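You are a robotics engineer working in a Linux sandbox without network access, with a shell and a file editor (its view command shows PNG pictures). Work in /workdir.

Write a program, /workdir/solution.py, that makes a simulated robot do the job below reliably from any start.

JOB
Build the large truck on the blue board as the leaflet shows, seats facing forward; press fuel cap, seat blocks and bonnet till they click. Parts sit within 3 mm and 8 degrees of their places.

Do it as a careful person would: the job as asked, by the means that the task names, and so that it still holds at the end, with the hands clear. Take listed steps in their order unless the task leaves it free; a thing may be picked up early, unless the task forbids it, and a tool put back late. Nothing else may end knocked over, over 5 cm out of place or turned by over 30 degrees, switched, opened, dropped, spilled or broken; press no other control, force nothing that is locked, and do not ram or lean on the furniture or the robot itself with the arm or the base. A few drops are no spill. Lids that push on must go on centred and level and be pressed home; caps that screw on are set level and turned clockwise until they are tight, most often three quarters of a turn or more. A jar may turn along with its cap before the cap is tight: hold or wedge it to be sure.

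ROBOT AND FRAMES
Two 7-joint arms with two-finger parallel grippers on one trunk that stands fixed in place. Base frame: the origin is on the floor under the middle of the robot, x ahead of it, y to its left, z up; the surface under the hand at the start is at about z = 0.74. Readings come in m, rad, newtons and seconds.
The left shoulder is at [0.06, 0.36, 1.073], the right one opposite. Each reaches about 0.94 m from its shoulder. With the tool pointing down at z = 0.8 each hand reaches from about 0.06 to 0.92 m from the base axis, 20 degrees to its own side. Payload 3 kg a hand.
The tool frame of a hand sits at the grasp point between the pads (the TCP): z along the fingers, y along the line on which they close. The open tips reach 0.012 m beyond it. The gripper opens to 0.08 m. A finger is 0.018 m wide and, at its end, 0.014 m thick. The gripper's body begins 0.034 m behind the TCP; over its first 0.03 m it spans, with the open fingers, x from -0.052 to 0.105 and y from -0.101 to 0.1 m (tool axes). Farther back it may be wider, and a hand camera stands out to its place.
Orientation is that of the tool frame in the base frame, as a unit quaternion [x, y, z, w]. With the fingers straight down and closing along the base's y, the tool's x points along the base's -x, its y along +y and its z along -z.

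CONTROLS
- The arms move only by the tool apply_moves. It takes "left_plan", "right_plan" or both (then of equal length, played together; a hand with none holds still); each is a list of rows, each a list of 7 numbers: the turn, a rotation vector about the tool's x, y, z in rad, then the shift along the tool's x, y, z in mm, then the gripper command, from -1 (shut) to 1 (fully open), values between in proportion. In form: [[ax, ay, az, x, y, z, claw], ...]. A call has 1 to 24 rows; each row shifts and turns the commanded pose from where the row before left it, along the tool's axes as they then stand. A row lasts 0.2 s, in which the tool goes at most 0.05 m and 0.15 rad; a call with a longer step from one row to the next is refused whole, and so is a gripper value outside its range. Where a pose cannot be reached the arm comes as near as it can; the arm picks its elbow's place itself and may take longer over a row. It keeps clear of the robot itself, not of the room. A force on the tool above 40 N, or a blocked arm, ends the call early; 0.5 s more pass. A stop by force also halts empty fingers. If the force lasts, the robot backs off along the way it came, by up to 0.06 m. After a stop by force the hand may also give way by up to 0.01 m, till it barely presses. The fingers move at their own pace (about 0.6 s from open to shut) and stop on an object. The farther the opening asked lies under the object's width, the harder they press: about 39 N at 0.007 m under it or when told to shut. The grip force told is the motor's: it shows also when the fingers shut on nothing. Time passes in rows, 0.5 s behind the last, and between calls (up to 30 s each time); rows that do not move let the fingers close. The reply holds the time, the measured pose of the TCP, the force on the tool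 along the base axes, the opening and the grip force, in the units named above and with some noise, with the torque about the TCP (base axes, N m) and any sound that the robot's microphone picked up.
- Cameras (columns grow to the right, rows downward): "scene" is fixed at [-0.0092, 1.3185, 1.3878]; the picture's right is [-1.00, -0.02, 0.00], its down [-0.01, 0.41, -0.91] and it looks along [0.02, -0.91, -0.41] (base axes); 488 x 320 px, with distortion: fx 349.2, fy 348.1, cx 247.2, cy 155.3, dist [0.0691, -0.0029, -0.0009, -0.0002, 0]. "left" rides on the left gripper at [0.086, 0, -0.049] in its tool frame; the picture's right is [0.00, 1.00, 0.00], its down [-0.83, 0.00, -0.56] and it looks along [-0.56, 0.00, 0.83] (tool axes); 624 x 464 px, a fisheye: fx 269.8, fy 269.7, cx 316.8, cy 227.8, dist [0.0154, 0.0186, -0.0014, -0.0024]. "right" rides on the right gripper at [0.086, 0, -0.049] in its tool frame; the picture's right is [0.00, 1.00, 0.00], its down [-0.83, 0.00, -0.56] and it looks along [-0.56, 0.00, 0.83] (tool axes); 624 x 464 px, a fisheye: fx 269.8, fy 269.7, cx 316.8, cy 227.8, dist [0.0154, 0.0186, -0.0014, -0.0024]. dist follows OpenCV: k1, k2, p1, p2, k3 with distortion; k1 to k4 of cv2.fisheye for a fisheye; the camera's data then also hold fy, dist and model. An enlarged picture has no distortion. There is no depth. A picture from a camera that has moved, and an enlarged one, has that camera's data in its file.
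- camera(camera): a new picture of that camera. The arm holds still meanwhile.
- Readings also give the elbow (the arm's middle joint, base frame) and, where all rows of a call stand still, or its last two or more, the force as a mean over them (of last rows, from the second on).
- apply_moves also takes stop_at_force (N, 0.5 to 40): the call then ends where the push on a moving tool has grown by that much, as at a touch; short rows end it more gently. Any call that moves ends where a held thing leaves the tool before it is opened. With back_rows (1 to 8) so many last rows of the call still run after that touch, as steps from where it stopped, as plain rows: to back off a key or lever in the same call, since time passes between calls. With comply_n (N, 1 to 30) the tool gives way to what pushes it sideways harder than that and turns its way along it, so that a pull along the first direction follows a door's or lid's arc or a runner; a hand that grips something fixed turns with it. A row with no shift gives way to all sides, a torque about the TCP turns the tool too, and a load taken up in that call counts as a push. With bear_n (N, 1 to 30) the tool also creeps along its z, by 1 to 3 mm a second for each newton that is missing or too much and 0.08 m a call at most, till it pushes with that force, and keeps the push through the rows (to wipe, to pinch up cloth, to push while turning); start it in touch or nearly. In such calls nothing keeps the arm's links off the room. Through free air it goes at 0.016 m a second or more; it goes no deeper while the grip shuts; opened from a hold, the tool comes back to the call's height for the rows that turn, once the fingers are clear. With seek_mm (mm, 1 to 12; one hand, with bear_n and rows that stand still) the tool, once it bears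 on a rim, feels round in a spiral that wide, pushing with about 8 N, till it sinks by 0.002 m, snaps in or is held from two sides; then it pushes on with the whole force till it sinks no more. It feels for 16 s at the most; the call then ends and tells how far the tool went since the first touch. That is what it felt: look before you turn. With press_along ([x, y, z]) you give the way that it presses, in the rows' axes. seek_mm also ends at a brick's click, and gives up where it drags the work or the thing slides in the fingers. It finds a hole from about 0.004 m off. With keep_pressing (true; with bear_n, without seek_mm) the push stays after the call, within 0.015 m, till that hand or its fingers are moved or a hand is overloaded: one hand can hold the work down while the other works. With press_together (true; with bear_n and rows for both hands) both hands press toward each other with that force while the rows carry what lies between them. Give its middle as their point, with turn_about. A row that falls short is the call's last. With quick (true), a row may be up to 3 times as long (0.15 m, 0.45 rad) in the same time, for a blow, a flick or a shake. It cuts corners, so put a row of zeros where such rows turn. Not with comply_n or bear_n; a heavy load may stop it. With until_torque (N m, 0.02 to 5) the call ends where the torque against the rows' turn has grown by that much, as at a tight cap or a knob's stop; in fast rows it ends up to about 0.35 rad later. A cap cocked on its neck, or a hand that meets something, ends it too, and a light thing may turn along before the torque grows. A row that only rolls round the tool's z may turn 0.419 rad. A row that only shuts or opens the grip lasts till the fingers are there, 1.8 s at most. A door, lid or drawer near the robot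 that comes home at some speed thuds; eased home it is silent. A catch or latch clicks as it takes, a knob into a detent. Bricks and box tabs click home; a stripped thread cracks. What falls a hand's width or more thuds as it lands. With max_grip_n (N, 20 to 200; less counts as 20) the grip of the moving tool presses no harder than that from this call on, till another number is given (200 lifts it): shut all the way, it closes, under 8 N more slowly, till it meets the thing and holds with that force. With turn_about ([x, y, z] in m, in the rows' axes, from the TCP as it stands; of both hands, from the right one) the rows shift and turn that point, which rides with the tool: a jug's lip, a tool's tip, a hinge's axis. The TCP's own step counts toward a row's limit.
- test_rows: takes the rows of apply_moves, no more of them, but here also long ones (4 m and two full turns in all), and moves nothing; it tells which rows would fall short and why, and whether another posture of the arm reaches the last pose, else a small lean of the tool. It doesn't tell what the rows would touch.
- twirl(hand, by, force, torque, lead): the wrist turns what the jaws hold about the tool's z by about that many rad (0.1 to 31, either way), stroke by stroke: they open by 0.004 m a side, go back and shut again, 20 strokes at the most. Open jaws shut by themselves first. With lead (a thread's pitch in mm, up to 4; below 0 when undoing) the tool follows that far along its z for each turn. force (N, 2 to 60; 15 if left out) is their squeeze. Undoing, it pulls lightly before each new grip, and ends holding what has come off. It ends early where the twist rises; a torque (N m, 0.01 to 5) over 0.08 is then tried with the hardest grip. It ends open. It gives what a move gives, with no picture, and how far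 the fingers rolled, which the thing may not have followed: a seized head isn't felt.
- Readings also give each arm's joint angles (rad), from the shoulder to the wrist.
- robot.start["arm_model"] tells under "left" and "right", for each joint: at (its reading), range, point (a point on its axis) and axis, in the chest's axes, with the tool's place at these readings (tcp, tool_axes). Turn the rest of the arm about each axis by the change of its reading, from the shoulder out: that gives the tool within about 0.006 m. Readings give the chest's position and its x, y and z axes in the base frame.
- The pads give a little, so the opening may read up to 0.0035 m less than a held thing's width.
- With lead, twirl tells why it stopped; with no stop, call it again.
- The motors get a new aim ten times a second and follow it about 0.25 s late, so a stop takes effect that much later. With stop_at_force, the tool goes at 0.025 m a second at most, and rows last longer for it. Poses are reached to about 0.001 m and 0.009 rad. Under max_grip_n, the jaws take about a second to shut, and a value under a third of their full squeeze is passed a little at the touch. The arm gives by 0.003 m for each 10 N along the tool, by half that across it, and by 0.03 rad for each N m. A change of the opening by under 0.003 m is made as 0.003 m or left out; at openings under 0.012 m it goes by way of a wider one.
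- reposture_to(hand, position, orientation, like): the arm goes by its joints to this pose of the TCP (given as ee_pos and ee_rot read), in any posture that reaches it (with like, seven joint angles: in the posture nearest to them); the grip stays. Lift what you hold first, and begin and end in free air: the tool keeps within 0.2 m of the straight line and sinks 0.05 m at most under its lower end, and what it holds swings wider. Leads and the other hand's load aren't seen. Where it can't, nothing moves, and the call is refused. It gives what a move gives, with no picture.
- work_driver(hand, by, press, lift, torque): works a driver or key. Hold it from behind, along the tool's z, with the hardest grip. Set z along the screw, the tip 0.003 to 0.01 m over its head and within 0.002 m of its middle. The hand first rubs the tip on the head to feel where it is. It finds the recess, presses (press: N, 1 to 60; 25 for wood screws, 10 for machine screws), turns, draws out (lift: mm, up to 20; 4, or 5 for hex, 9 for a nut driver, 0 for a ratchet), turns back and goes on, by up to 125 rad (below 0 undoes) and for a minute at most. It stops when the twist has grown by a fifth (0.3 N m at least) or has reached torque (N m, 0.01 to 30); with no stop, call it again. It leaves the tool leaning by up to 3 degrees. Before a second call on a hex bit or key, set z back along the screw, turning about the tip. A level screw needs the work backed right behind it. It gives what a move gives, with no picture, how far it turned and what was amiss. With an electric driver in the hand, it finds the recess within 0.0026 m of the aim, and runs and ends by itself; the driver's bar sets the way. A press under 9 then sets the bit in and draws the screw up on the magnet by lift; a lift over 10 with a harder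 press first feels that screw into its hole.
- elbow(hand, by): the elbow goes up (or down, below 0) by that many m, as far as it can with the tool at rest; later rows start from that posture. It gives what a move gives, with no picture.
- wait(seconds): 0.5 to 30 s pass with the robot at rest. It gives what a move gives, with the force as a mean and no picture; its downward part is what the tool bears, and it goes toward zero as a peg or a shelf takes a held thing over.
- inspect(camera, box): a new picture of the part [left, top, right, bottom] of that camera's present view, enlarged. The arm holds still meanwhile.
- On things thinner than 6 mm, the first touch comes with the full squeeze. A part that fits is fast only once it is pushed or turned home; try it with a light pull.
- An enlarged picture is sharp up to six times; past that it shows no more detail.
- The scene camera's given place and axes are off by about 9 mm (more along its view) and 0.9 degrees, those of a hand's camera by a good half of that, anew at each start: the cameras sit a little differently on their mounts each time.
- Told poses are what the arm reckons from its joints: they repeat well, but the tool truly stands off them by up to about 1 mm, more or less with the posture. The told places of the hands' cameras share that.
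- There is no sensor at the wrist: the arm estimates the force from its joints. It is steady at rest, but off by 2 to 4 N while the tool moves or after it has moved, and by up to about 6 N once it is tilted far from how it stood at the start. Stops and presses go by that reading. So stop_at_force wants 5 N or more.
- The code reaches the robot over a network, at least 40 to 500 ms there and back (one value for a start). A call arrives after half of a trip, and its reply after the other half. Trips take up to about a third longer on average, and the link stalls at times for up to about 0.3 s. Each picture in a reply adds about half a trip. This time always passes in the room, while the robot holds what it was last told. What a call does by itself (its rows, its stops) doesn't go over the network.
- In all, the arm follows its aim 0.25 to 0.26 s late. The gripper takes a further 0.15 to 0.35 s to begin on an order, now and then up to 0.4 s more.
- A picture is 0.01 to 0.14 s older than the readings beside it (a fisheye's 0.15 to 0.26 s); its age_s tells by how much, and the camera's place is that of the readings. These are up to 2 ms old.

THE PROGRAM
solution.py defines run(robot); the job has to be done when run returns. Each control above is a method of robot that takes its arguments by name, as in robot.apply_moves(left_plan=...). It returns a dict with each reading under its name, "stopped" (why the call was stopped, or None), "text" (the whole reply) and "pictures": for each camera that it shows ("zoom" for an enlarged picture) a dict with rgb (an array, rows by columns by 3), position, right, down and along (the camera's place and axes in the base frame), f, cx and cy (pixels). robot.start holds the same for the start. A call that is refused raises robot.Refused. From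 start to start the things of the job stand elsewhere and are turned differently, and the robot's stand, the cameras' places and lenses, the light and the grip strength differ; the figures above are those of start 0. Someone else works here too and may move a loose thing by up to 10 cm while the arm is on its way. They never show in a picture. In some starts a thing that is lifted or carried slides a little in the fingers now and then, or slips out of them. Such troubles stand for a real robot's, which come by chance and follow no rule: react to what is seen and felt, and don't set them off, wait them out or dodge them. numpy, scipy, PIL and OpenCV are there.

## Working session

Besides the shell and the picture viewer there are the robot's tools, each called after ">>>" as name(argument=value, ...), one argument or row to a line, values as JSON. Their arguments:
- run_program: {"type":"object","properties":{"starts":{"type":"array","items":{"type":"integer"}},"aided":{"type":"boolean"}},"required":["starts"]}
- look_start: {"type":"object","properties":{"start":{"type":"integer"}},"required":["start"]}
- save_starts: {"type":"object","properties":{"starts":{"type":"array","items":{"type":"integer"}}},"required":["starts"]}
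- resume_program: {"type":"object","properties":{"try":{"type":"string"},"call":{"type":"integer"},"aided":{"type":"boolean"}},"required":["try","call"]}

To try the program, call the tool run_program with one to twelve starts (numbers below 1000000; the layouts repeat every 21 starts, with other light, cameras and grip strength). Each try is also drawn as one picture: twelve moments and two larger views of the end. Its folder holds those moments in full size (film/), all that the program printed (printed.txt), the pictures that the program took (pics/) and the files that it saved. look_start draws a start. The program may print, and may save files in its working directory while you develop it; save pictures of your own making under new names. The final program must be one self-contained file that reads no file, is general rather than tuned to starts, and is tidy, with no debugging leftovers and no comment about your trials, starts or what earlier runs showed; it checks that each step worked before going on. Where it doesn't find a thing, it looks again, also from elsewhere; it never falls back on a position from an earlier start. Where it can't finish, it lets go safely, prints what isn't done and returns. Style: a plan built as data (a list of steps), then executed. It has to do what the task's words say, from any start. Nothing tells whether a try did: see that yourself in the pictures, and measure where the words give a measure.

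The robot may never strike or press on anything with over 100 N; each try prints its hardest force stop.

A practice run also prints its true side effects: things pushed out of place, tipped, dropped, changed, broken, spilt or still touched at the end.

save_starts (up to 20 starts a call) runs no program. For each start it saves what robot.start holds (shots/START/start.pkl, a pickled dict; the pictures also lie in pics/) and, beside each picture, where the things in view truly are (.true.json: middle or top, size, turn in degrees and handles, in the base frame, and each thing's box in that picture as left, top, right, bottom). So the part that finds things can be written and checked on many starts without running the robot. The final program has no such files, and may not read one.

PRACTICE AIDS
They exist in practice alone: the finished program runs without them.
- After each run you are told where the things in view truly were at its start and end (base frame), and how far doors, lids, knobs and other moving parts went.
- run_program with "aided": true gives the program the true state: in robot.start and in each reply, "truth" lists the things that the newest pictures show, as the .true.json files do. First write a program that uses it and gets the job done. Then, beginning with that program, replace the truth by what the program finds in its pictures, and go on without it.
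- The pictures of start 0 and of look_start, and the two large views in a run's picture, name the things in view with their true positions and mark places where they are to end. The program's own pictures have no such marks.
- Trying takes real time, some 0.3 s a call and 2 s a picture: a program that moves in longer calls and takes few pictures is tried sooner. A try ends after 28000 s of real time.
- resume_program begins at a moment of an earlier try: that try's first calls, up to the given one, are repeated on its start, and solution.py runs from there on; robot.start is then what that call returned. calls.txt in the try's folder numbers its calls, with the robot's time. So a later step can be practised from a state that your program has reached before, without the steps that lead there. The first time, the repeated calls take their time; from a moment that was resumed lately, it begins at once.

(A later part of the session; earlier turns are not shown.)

```bash
cd /workdir; cat src/g_search.py src/h_grasps.py
```

```text
# ---------------------------------------------------------------- finding the parts

CELL, LEVEL, DIRECTIONS = 2 * MM, 5 * MM, 12
FAIR_FIT = 0.2


def overhead(view, image, low, size, level):
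    """An image of a view, of any scale, as it lies on a level plane; rows run along x."""
    scale = image.shape[1] / view.size[0]
    middle = (view.middle + 0.5) * scale - 0.5
    lens = np.array([[view.focal * scale, 0, middle[0]], [0, view.focal * scale, middle[1]], [0, 0, 1]])
    plane = np.c_[[0, CELL, 0], [CELL, 0, 0], np.r_[low, level] - view.eye]
    return cv2.warpPerspective(image, lens @ view.pose[:3, :3].T @ plane, tuple(size[::-1].tolist()),
                               flags=cv2.WARP_INVERSE_MAP | cv2.INTER_LINEAR)


def edge_images(view, colour, known, floor):
    """Small images of the edges that no known thing explains, one for each level direction in which
    the colour lies beside the edge, and last an image of how much each pixel counts."""
    scale = min(1.0, (view.eye[2] - floor) / view.focal / (0.7 * MM))
    image, likeness = (cv2.resize(whole, None, fx=scale, fy=scale, interpolation=cv2.INTER_AREA)
                       for whole in (view.image, view.likeness(colour)))
    down, right = np.gradient(image, axis=(0, 1))
    xx, xy, yy = (right * right).sum(-1), (right * down).sum(-1), (down * down).sum(-1)
    angle, strength = np.arctan2(2 * xy, xx - yy) / 2, np.sqrt(np.hypot(2 * xy, xx - yy))
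    strength = np.maximum(0, strength - 0.5 * view.noise)
    strength = strength / (strength + view.noise)
    draw_edges(strength, view, known, 0)
    pixels = np.stack(np.meshgrid(*map(np.arange, strength.shape[::-1])), -1).astype(np.float32)
    across = np.stack([np.cos(angle), np.sin(angle)], -1)
    flat = (pixels / scale - view.middle) / view.focal
    heading = unit((np.dstack([across, -(flat * across).sum(-1)]) @ view.pose[:3, :3].T)[..., :2]).astype(np.float32)
    beside = [strength * view.read(pixels + 2.5 * side * across, likeness) for side in SIDES]
    turns = np.arange(DIRECTIONS) * 2 * np.pi / DIRECTIONS
    cosines = heading @ np.float32([np.cos(turns), np.sin(turns)])
    edges = np.where(cosines > 0, beside[0][..., None], beside[1][..., None]) * (cosines ** 2) ** 2
    edges = cv2.dilate(edges, np.ones((3, 3), np.uint8))[1::2, 1::2]
    weight = (view.rays(pixels[1::2, 1::2] / scale)[..., 2:] ** 12).astype(np.float32)
    return np.dstack([edges * weight, weight])


def evidence(views, colour, known, low, size, floor, levels):
    """For each level, cell and direction: how well the views agree on an edge there."""
    total = np.zeros((levels, *size, DIRECTIONS + 1), np.float32)
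    for view in views:
        footprint = np.argwhere(overhead(view, np.ones(view.size[::-1], np.uint8), low, size, floor))
        if len(footprint):
            first, last = footprint.min(0), footprint.max(0) + 1
            images = edge_images(view, colour, known, floor)
            for level in range(levels):
                total[level, first[0]:last[0], first[1]:last[1]] += overhead(
                    view, images, low + first * CELL, last - first, floor + level * LEVEL)
    return (255 * total[..., :-1] / (total[..., -1:] + 0.02)).astype(np.uint8)


@functools.lru_cache(None)
def templates(kind, toppled):
    """The rotations that a part may rest in, the height of its centre in each, and for each some edge
    samples as (level, x cell, y cell, direction) about that centre."""
    shape, ups = SHAPES[kind], [UP]
    if toppled:
        count = 150 if kind == "seat" else 60
        heights, turns = 1 - (2 * np.arange(count) + 1) / count, np.arange(count) * 2.39996
        spread = np.c_[np.sqrt(1 - heights ** 2)[:, None] * np.c_[np.cos(turns), np.sin(turns)], heights]
        ups = [*np.eye(3), *-np.eye(3), *spread]
    yaws = int(2 * np.pi * shape.radius / ((7 if toppled else 3) * MM))
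    spins = turn_matrix(np.arange(yaws)[:, None] * 2 * np.pi / yaws * UP)
    rotations, centre_heights, samples = [], [], []
    for up in ups:
        rest = Rotation.align_vectors([UP], [up])[0].as_matrix()
        index = shape.edges_facing(shape.centre + up)
        index = index[np.abs(shape.tangents[index] @ up) < 0.75]
        if len(index) < 10:
            continue
        lengths = 1 + (np.minimum(shape.side_a[index] @ up, shape.side_b[index] @ up) < 0.05)
        index = np.repeat(index, lengths)
        index = index[np.linspace(0, len(index) - 1, 48).astype(int)]
        points, across = (shape.points[index] - shape.centre) @ rest.T, np.cross(shape.tangents[index] @ rest.T, UP)
        outward = (shape.side_a + shape.side_b)[index] @ rest.T + shape.drawn[index, None] * -points
        across *= np.where((across * outward).sum(1) > 0, -1, 1)[:, None]
        height = -((shape.corners - shape.centre) @ up).min()
        points, across = points @ np.swapaxes(spins, 1, 2), across @ np.swapaxes(spins, 1, 2)
        direction = np.round(np.arctan2(across[..., 1], across[..., 0]) / (2 * np.pi) * DIRECTIONS) % DIRECTIONS
        samples.append(np.dstack([(points[..., 2] + height) / LEVEL, points[..., :2] / CELL, direction]))
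        rotations.append(spins @ rest)
        centre_heights.append(np.full(yaws, height))
    return np.vstack(rotations), np.concatenate(centre_heights), np.vstack(samples).round().astype(int)


def guesses(scene, views, kind, area, toppled, on_things):
    """The poses within an area, given by two corners, at which a part's edges fit the views best."""
    shape, floor = SHAPES[kind], scene.site[2, 3] + TABLE_LEVEL * MM
    rotations, heights, samples = templates(kind, toppled)
    border = np.abs(samples[..., 1:3]).max()
    low, size = area[0] - border * CELL, np.ceil((area[1] - area[0]) / CELL).astype(int) + 2 * border
    grid = low + np.moveaxis(np.indices(size), 0, -1) * CELL
    ground = scene.relief().height(grid)
    ground = np.round((np.minimum(ground, np.inf if on_things else scene.site[2, 3]) - floor) / LEVEL).clip(0, 24).astype(np.uint8)
    grounds = [ground, *(change(ground, np.ones((15, 15), np.uint8)) for change in (cv2.erode, cv2.dilate))]
    known = [(BOARD, scene.site), *scene.obstacles()]
    volume = evidence(views, shape.colour, known, low, size, floor, int(ground.max()) + samples[..., 0].max() + 1)

    busy = cv2.blur(volume[np.median(samples[..., 0]).astype(int) + 1].max(-1).astype(np.float32), (2 * border, 2 * border))
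    allowed = np.zeros(size, bool)
    allowed[border:-border, border:-border] = scene.is_on_table(grid)[border:-border, border:-border]
    cells = np.flatnonzero(allowed)
    cells = cells[np.argsort(-busy.ravel()[cells])[:int(1.5e8 / samples[..., 0].size)]]
    places = np.unique(np.concatenate([cells + ground.size * level.ravel()[cells].astype(int) for level in grounds]))
    offsets = (samples @ np.array(volume.strides)).astype(np.int32)
    volume, starts = volume.ravel(), (places * DIRECTIONS).astype(np.int32)
    scores = np.array([volume[row[:, None] + starts].sum(0, dtype=np.uint16) for row in offsets])
    best_places = scores.argmax(1)
    pairs = [*zip(range(len(scores)), best_places), *zip(scores.argmax(0), range(len(places)))]
    found = []
    for turn, place in sorted(pairs, key=lambda pair: -int(scores[pair]))[:3000]:
        level, x, y = np.unravel_index(places[place], (99, *size))
        centre = np.r_[grid[x, y], floor + level * LEVEL + heights[turn]]
        pose = frame(centre - rotations[turn] @ shape.centre, rotations[turn])
        if all(apart(kind, pose, other) > 6 * MM for other in found):
            found.append(pose)
            if len(found) == (16 if toppled else 5):
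                break
    return found


def overlap(scene, shape, pose, without=None):
    """The share of a shape that would lie well inside other things."""
    points = moved(pose, shape.hull_points)
    inside = [other.distance(moved(inverse(place), points)) < -2 * MM
              for other, place in [(BOARD, scene.site), (LEAFLET, scene.leaflet), *scene.obstacles(without)] if place is not None]
    return np.any(inside, 0).mean()


def best_fit(scene, views, part, starts, reach=4 * MM, slack=(4 * MM, 0.2)):
    """Fits a part from several first guesses and keeps the best result that is possible."""
    shape, obstacles, fits = part.shape, scene.obstacles(part), [Fit(None, 0.0, 0)]
    twins = [other.pose for other in scene.parts if other.kind == part.kind and other is not part and other.pose is not None]
    for start in starts:
        centre = moved(start, shape.centre)
        near = sorted((view for view in views if view.holds(view.project(centre)[0], -40)), key=lambda view: norm(view.eye - centre))
        result = fit(near[:3], shape, start, obstacles, reach, slack)
        result.score *= min(1.0, result.count / (0.25 * len(shape.points))) * max(0, 1 - 5 * overlap(scene, shape, result.pose, part))
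        if part.pose is None:
            result.score *= 0.7 ** sum(apart(part.kind, result.pose, empty) < 8 * MM for empty in part.not_at)
        if all(apart(part.kind, result.pose, twin) > 8 * MM for twin in twins):
            fits.append(result)
    return max(fits, key=lambda result: result.score)


def find_leaflet(scene, views):
    """The pose of the leaflet's lower edge, where pale paper meets the table; None if it does not show."""
    floor = scene.site[2, 3] + TABLE_LEVEL * MM
    low, size = scene.site[:2, 3] + [0.0, -0.8], np.array([250, 800])
    pale = sum(overhead(view, view.likeness("grey") * (view.image[..., 1] > 4.3), low, size, floor) for view in views)
    seen = sum(overhead(view, np.ones(view.size[::-1], np.float32), low, size, floor) for view in views)
    pale = pale / np.maximum(seen, 1)
    poses = scene.site @ shifted(np.array([at(yaw=yaw) for yaw in range(-24, 25, 2)])[:, None],
                                 np.array([(x, y, TABLE_LEVEL) for x in range(-400, 401, 10) for y in range(135, 340, 3)]) * MM)
    poses = poses.reshape(-1, 4, 4)

    def paleness(xs, y):
        cells = ((moved(poses, np.array([(x, y, 0) for x in xs]) * MM)[..., :2] - low) / CELL + 0.5).astype(int).clip(0, size - 1)
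        return pale[cells[..., 0], cells[..., 1]].mean(1)

    along = range(-200, 201, 25)
    scores = paleness(along, 3) - paleness(along, -5) - 0.2 * paleness((-240, -220, 220, 240), 3)
    log("leaflet", scores.max(), rep(inverse(scene.site) @ poses[scores.argmax()]))  #dev
    return poses[scores.argmax()] if scores.max() > 0.4 else None


def identify(scene, views, area, thorough):
    """Looks in the views for every lost part; when thorough, also toppled and on top of other things."""
    for part in scene.lost():
        starts = [scene.truck @ step.place for step in PLAN if step.kind == part.kind and part.not_at]
        if part.kind in STAND_POSES and not thorough:
            starts += [scene.site @ pose @ lean for pose in STAND_POSES[part.kind] for lean in LEANS]
        else:
            starts += guesses(scene, views, part.kind, area, thorough or part.kind == "seat", thorough)
        result = best_fit(scene, views, part, starts)
        log("identify", part.kind, thorough, result.score, result.pose is not None and rep(inverse(scene.site) @ result.pose))  #dev
        if result.score > FAIR_FIT:
            part.pose = result.pose


def views_from_above(scene, targets, distance):
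    views = []
    for target in targets:
        try:
            views.append(scene.view_of(target, distance, 0.6 * distance))
        except Trouble as trouble:
            log("no view", trouble)  #dev
            continue
    return views


def survey(scene):
    """Searches the whole working area, and again from other places while a part is missing."""
    corners = moved(scene.site, np.array([(-540, TABLE_EDGE - 15, 0), (540, 260, 0)]) * MM)[:, :2]
    area, views = (corners.min(0), corners.max(0)), []
    for xs, ys in ((range(-420, 421, 168), (-150, 100)), (range(336, -337, -168), (-190, -25, 150))):
        spots = [(x, y, 0) for turn, x in enumerate(xs) for y in ys[::(-1) ** turn]]
        views += views_from_above(scene, moved(scene.site, np.array(spots) * MM), 0.28)
        if scene.leaflet is None:
            scene.leaflet = find_leaflet(scene, views)
        identify(scene, views, area, thorough=False)
        if not scene.lost():
            return
    identify(scene, views, area, thorough=True)


def search_near(scene, point):
    """Searches round the place where a part was last known, and then everywhere."""
    point = np.r_[point[:2], scene.site[2, 3]]
    views = views_from_above(scene, point + np.array([(1, 1, 0), (1, -1, 0), (-1, -1, 0), (-1, 1, 0)]) * 0.055, 0.25)
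    for thorough in (False, True):
        identify(scene, views, (point[:2] - 0.14, point[:2] + 0.14), thorough)
    if scene.lost():
        survey(scene)


def field_for(part):
    """The radius of a picture that shows a part and enough round it."""
    return 0.055 + 0.5 * part.shape.radius


def close_look(scene, part, unlike=UP):
    """A near view of a part, from a direction unlike a given one."""
    relief, points = scene.relief(part), moved(part.pose, part.shape.hull_points[::4]) + MM * UP

    def rate(eyes):
        sight = unit(eyes - part.centre)
        return 5 * (1 - relief.shows(points, eyes).mean(1)) + 8 * np.maximum(0, sight @ unlike - 0.5) + 6 * (sight[:, 2] - 0.85) ** 2

    return scene.view_of(part.centre, 0.13 + part.shape.radius, field_for(part), rate)


# ---------------------------------------------------------------- choosing a grasp

ROUND_KINDS = ("fuel cap", "spare tyre", "roof")
APPROACH_GAP, RELEASE_GAP, NARROWEST = 7 * MM, 4 * MM, 14 * MM
STANDOFF, MOST_LEAN = 35 * MM, np.radians(70)
TOOL_AXES = [np.array([(-side, 0, 0), (0, 0, 1), (0, side, 0)]) for side in SIDES]


def pinches(shape, view):
    """Grasps that come in along the y of a frame and close along its z, as (point, width, cost)."""
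    under, top, first = shape.raster(inverse(view))
    middle = round(moved(inverse(view), shape.centre)[0] / MM) - first[0]
    for x in range(middle % 4, len(top), 4):
        strip, pad = slice(max(0, x - 10), x + 11), slice(max(0, x - 8), x + 9)
        start = np.isfinite(top[strip]).any(0).argmax()
        for tip in start + np.array([4, 6, 8, 10, 13, 16, 20, 25]):
            low, high = under[strip, :tip + 1].min(), top[strip, :tip + 1].max()
            touch = np.argwhere((under[pad, :tip] < low + 0.35 * MM) & (top[pad, :tip] > high - 0.35 * MM))
            touch = touch[touch[:, 1] > tip - 21] + [pad.start, 0]
            if len(touch) >= 12 and high - low < FULL_OPENING - APPROACH_GAP:
                contact = moved(view, np.r_[(touch.mean(0) + first) * MM, (low + high) / 2])
                cost = (4 / norm(touch.std(0))) ** 2 + ((touch[:, 0].mean() - x) / 6) ** 2 + (5 / (tip - touch[:, 1].min())) ** 2
                cost += (norm((contact - shape.centre)[:2]) / (16 * MM)) ** 2
                yield np.r_[(first + [x, tip]) * MM - [0, TIP], (low + high) / 2], high - low, cost


@functools.lru_cache(None)
def grasps(kind):
    """The tool's poses on a part that give a firm hold; for each the width held, a cost and the number of its rotation."""
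    shape, found = SHAPES[kind], []
    axes = [at(yaw=yaw, roll=90) for yaw in range(0, 180, 15 if kind in ROUND_KINDS else 90)] + [at()]
    for number, view in enumerate(axis @ spin for axis in axes for spin in SPINS):
        for point, width, cost in pinches(shape, view):
            for flip, rotation in enumerate(TOOL_AXES):
                pose = view @ frame(point, rotation)
                if cost < 6 and PALM.distance(moved(inverse(pose), shape.hull_points)).min() > 5 * MM:
                    found.append((pose, width, cost, 2 * number + flip))
    return [np.array(column) for column in zip(*found)]


def gape_for(width):
    """The opening with which the fingers come in; it is wider for a thin panel, which may lean."""
    return np.where(width < THIN, 20 * MM, np.maximum(NARROWEST, width + APPROACH_GAP))


def stance_costs(relief, poses, openings):
    """How much the tool leans and how tight it is for the hand to come and go; infinite where it cannot."""
    lean = np.arccos(np.clip(-poses[:, 2, 2], -1, 1))
    costs = np.where(lean < MOST_LEAN, (lean / 0.8) ** 2, np.inf)
    for chunk in np.array_split(np.flatnonzero(np.isfinite(costs)), 1 + len(poses) // 1000):
        fingers = np.hstack([moved(finger, FINGER_POINTS) for finger in finger_poses(np.maximum(openings[chunk], NARROWEST))])
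        finger_room = np.min([relief.room(moved(backed(poses[chunk], way), fingers)) for way in (0, 0.012, 0.024)], 0)
        palm_room = np.min([relief.room(moved(backed(poses[chunk], way), PALM_POINTS)) for way in (0, STANDOFF)], 0)
        costs[chunk] += np.interp(finger_room, [1, 2, 4, 8], [2.0, 0.8, 0.2, 0], left=np.inf)
        costs[chunk] += np.interp(palm_room, [4, 8, 20], [2.5, 0.8, 0], left=np.inf)
    return costs


def reach_costs(scene, relief, arm, poses):
    """How awkward it is for an arm to work at poses and to draw back from them."""
    joints, awkward = arm.solve(np.vstack([poses, shifted(backed(poses, STANDOFF), 0.04 * UP)]))
    awkward[~scene.arm_is_clear(arm, joints, relief)] = np.inf
    return awkward.reshape(2, -1).max(0) + 4 * np.maximum(0, -arm.side * poses[:, 1, 3])


def cheapest(costs, count, groups=None, each=1):
    """The numbers of the lowest finite costs, best first, with only so many from each group."""
    order = np.argsort(costs)[:np.isfinite(costs).sum()]
    if groups is not None:
        by_group = np.argsort(groups[order], kind="stable")
        members = groups[order][by_group]
        order = order[np.sort(by_group[np.arange(len(order)) - np.searchsorted(members, members) < each])]
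    return order[:count]


@dataclass
class Grip:
    """An arm's hold on a part: the tool's pose in the part's frame, the width held and what a skew adds to it."""
    arm: Arm
    grasp: np.ndarray
    width: float
    extra: float = 0.0

    @property
    def gape(self):
        return float(gape_for(self.width)) + self.extra


@dataclass
class Move:
    """A way to take a part to a target pose: in one grip, or in two with a pose where it changes hands."""
    part: Part
    target: np.ndarray
    cost: float
    grips: list
    meeting: np.ndarray = None


def direct_moves(scene, relief, part, pick_costs, targets):
    poses, widths, _, rotations = grasps(part.kind)
    usable = np.flatnonzero(np.isfinite(pick_costs))
    target, grasp = np.repeat(np.arange(len(targets)), len(usable)), np.tile(usable, len(targets))
    costs = pick_costs[grasp] + stance_costs(relief, targets[target] @ poses[grasp], widths[grasp] + RELEASE_GAP)
    order = cheapest(costs, 300, 1000 * target + rotations[grasp])
    for arm in scene.arms if len(order) else ():
        total = costs[order] + sum(reach_costs(scene, relief, arm, ends @ poses[grasp[order]])
                                   for ends in (part.pose, targets[target[order]]))
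        best = order[total.argmin()]
        yield Move(part, targets[target[best]], total.min(), [Grip(arm, poses[grasp[best]], widths[grasp[best]])])


def share_part(grip, poses, widths):
    """Which of some grasps leave room for a hand that has the part already, as one comes and the other goes."""
    fits = poses[:, :3, 2] @ grip.grasp[:3, 2] < 0.55
    fingers = np.hstack([moved(finger, FINGER_POINTS[::3]) for finger in finger_poses(widths + APPROACH_GAP / 2)])
    palms = np.broadcast_to(PALM_POINTS[::2], (len(poses), *PALM_POINTS[::2].shape))
    for going, coming in ((0, 0), (0, 0.02), (0.02, 0), (0, 0.05), (0.05, 0)):
        for points, margin in ((fingers, 3 * MM), (palms, 8 * MM)):
            for shape, pose in hand_bodies(backed(grip.grasp, going), grip.width + APPROACH_GAP / 2)[::-1]:
                fits[fits] = shape.distance(moved(inverse(pose) @ backed(poses[fits], coming), points[fits])).min(1) > margin
    return fits


def meeting_pose(scene, relief, part, grips):
    """The best pose in the air for a part to change hands at, and its cost."""
    first, second = (grip.grasp[:3, 2] for grip in sorted(grips, key=lambda grip: grip.arm.side))
    level = Rotation.align_vectors([(0, 1, 0), -UP], [unit(first - second), unit(first + second + 1e-6)], [100, 1])[0]
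    rotations = np.array([at(yaw=yaw, pitch=pitch)[:3, :3] for yaw in (-40, -20, 0, 20, 40)
                          for pitch in range(-90, 91, 30)]) @ level.as_matrix()
    centres = moved(scene.site, np.array([(x, y, z) for x, y in ((0, -110), (230, -30), (-200, -30), (0, 60)) for z in (150, 200)]) * MM)
    meetings = frame(centres[:, None] - rotations @ part.shape.centre, rotations).reshape(-1, 4, 4)
    costs = 8 * (meetings[:, 2, 3] - scene.site[2, 3]) + 2 * (relief.height(meetings[:, :3, 3]) > scene.site[2, 3] + 0.025)
    links = []
    for grip in grips:
        poses = meetings @ grip.grasp
        costs += np.where(relief.room(moved(poses, PALM_POINTS[::3])) < 20, np.inf, (1 + poses[:, 2, 2]) ** 2)
        joints, awkward = grip.arm.solve(poses)
        costs += np.where(scene.arm_is_clear(grip.arm, joints, relief), awkward, np.inf)
        links.append(grip.arm.links(joints))
    costs[norm(links[0][:, :, None] - links[1][:, None]).min((1, 2)) < 2 * LINK_RADIUS + 0.05] = np.inf
    return meetings[costs.argmin()], costs.min()


def passing_moves(scene, relief, part, offers, target):
    """Moves that begin with one of some (cost, grip) offers of one arm and end in the other hand."""
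    poses, widths, costs, rotations = grasps(part.kind)
    costs = costs + stance_costs(relief, target @ poses, widths + RELEASE_GAP)
    places, pairs = cheapest(costs, 200, rotations, 8), {}
    if not offers or not len(places):
        return
    taker = offers[0][1].arm.other
    costs = costs[places] + reach_costs(scene, relief, taker, target @ poses[places])
    for cost, grip in offers:
        fits = cost + costs < sorted([np.inf] * 6 + [total for total, _ in pairs.values()])[5]
        fits[fits] = share_part(grip, poses[places[fits]], widths[places[fits]])
        for k in cheapest(np.where(fits, costs, np.inf), 3, rotations[places]):
            turns = grip.grasp[:3, :3].tobytes(), rotations[places[k]]
            if cost + costs[k] < pairs.get(turns, [np.inf])[0]:
                pairs[turns] = cost + costs[k], [grip, Grip(taker, poses[places[k]], widths[places[k]])]
    for total, grips in sorted(pairs.values(), key=lambda pair: pair[0])[:6]:
        meeting, cost = meeting_pose(scene, relief, part, grips)
        yield Move(part, target, total + cost, grips, meeting)


def best_of(moves):
    return min((move for move in moves if np.isfinite(move.cost)), key=lambda move: move.cost, default=None)


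def best_move(scene, part, targets):
    """The best way to take a lying part to any of the target poses; None if there is none."""
    poses, widths, costs, rotations = grasps(part.kind)
    relief = scene.relief(part)
    costs = costs + stance_costs(relief, part.pose @ poses, gape_for(widths))
    moves, picks = list(direct_moves(scene, relief, part, costs, targets)), cheapest(costs, 150, rotations, 8)
    if len(picks) and all(move.cost > 10 for move in moves):
        for arm in scene.arms:
            totals = costs[picks] + reach_costs(scene, relief, arm, part.pose @ poses[picks])
            offers = [(totals[k], Grip(arm, poses[picks[k]], widths[picks[k]])) for k in cheapest(totals, len(picks))]
            moves += passing_moves(scene, relief, part, offers, targets[0])
    return best_of(moves)


def onward_move(scene, arm, targets):
    """The best way to go on with a part as it is held now; each failure speaks more for a new grip."""
    grip, relief = Grip(arm, inverse(arm.hold), arm.width), scene.relief()
    costs = stance_costs(relief, targets @ grip.grasp, np.full(len(targets), arm.width + RELEASE_GAP))
    costs += reach_costs(scene, relief, arm, targets @ grip.grasp) + 3 * arm.load.failures
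    return best_of([Move(arm.load, targets[costs.argmin()], costs.min(), [grip]),
                    *passing_moves(scene, relief, arm.load, [(3, grip)], targets[0])])


def any_grip(scene, part, ignored=None):
    """The best grip for just lifting a part, with the fingers askew if there is no other room; None if there is none."""
    poses, widths, costs, rotations = grasps(part.kind)
    steep = cheapest(np.where((part.pose @ poses)[:, 2, 2] < -0.65, costs, np.inf), 1200, rotations, 60)
    reliefs, choices = (scene.relief(part, ignored), scene.relief(ignored)), [(np.inf, None)]
    for yaw, roll in sorted(itertools.product((0, -12, 12, -25, 25), (0, -8, 8, -16, 16)), key=norm):
        skew, penalty, relief = at(yaw=yaw, roll=roll), norm((yaw, roll)) / 5, reliefs[bool(yaw or roll)]
        if penalty < min(cost for cost, _ in choices):
            extras = np.tan(np.radians([abs(yaw), abs(roll)])) @ [21 * MM, 26 * MM] + widths[steep] * (1 / skew[1, 1] - 1)
            openings, tools = gape_for(widths[steep]) + extras, part.pose @ poses[steep] @ skew
            totals = np.where(openings < FULL_OPENING, penalty + costs[steep] + stance_costs(relief, tools, openings), np.inf)
            best = cheapest(totals, 40, rotations[steep])
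            for arm in scene.arms if len(best) else ():
                reached = totals[best] + reach_costs(scene, relief, arm, tools[best])
                k = best[reached.argmin()]
                choices.append((reached.min(), Grip(arm, poses[steep[k]] @ skew, widths[steep[k]], extras[k])))
    return min(choices, key=lambda choice: choice[0])[1]


def free_place(scene, arm):
    """A pose on the board, as far from everything as can be, to lay down what a hand holds; None if there is none."""
    relief, shape, floor = scene.relief(), arm.load.shape, scene.site[2, 3]
    spots = moved(scene.site, np.array([(x, y, 0) for x in range(-400, 401, 10) for y in range(-170, 101, 10)]) * MM)
    low, tall = (cv2.distanceTransform((relief.heights < floor + level).astype(np.uint8), cv2.DIST_L2, 3).ravel()[relief.cells(spots)]
                 for level in (3 * MM, 50 * MM))
    spare = low - shape.radius / MM
    costs = np.where(spare > 0, 0.1 * np.maximum(0, 25 - spare) + 0.04 * np.maximum(0, 125 - tall), np.inf)
    best = cheapest(costs, 30, (spots[:, :2] // 0.04 @ [100, 1]).astype(int))
    if not len(best):
        return None
    spins = np.array(SPINS[::2])[:, :3, :3]
    rotations = np.vstack([spins @ arm.load_pose[:3, :3], spins @ DOWN @ arm.hold[:3, :3]])
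    centres = spots[best, None] - ((shape.corners - shape.centre) @ rotations[:, 2].T).min(0)[:, None] * UP
    places = frame(centres - rotations @ shape.centre, rotations).reshape(-1, 4, 4)
    tools = shifted(places, 2 * MM * UP) @ inverse(arm.hold)
    costs = (costs[best, None] + np.repeat([0, 4], len(spins))).ravel() + reach_costs(scene, relief, arm, tools)
    costs += stance_costs(relief, tools, np.full(len(tools), arm.opening + 2 * APPROACH_GAP))
    return places[costs.argmin()] if np.isfinite(costs.min()) else None
```

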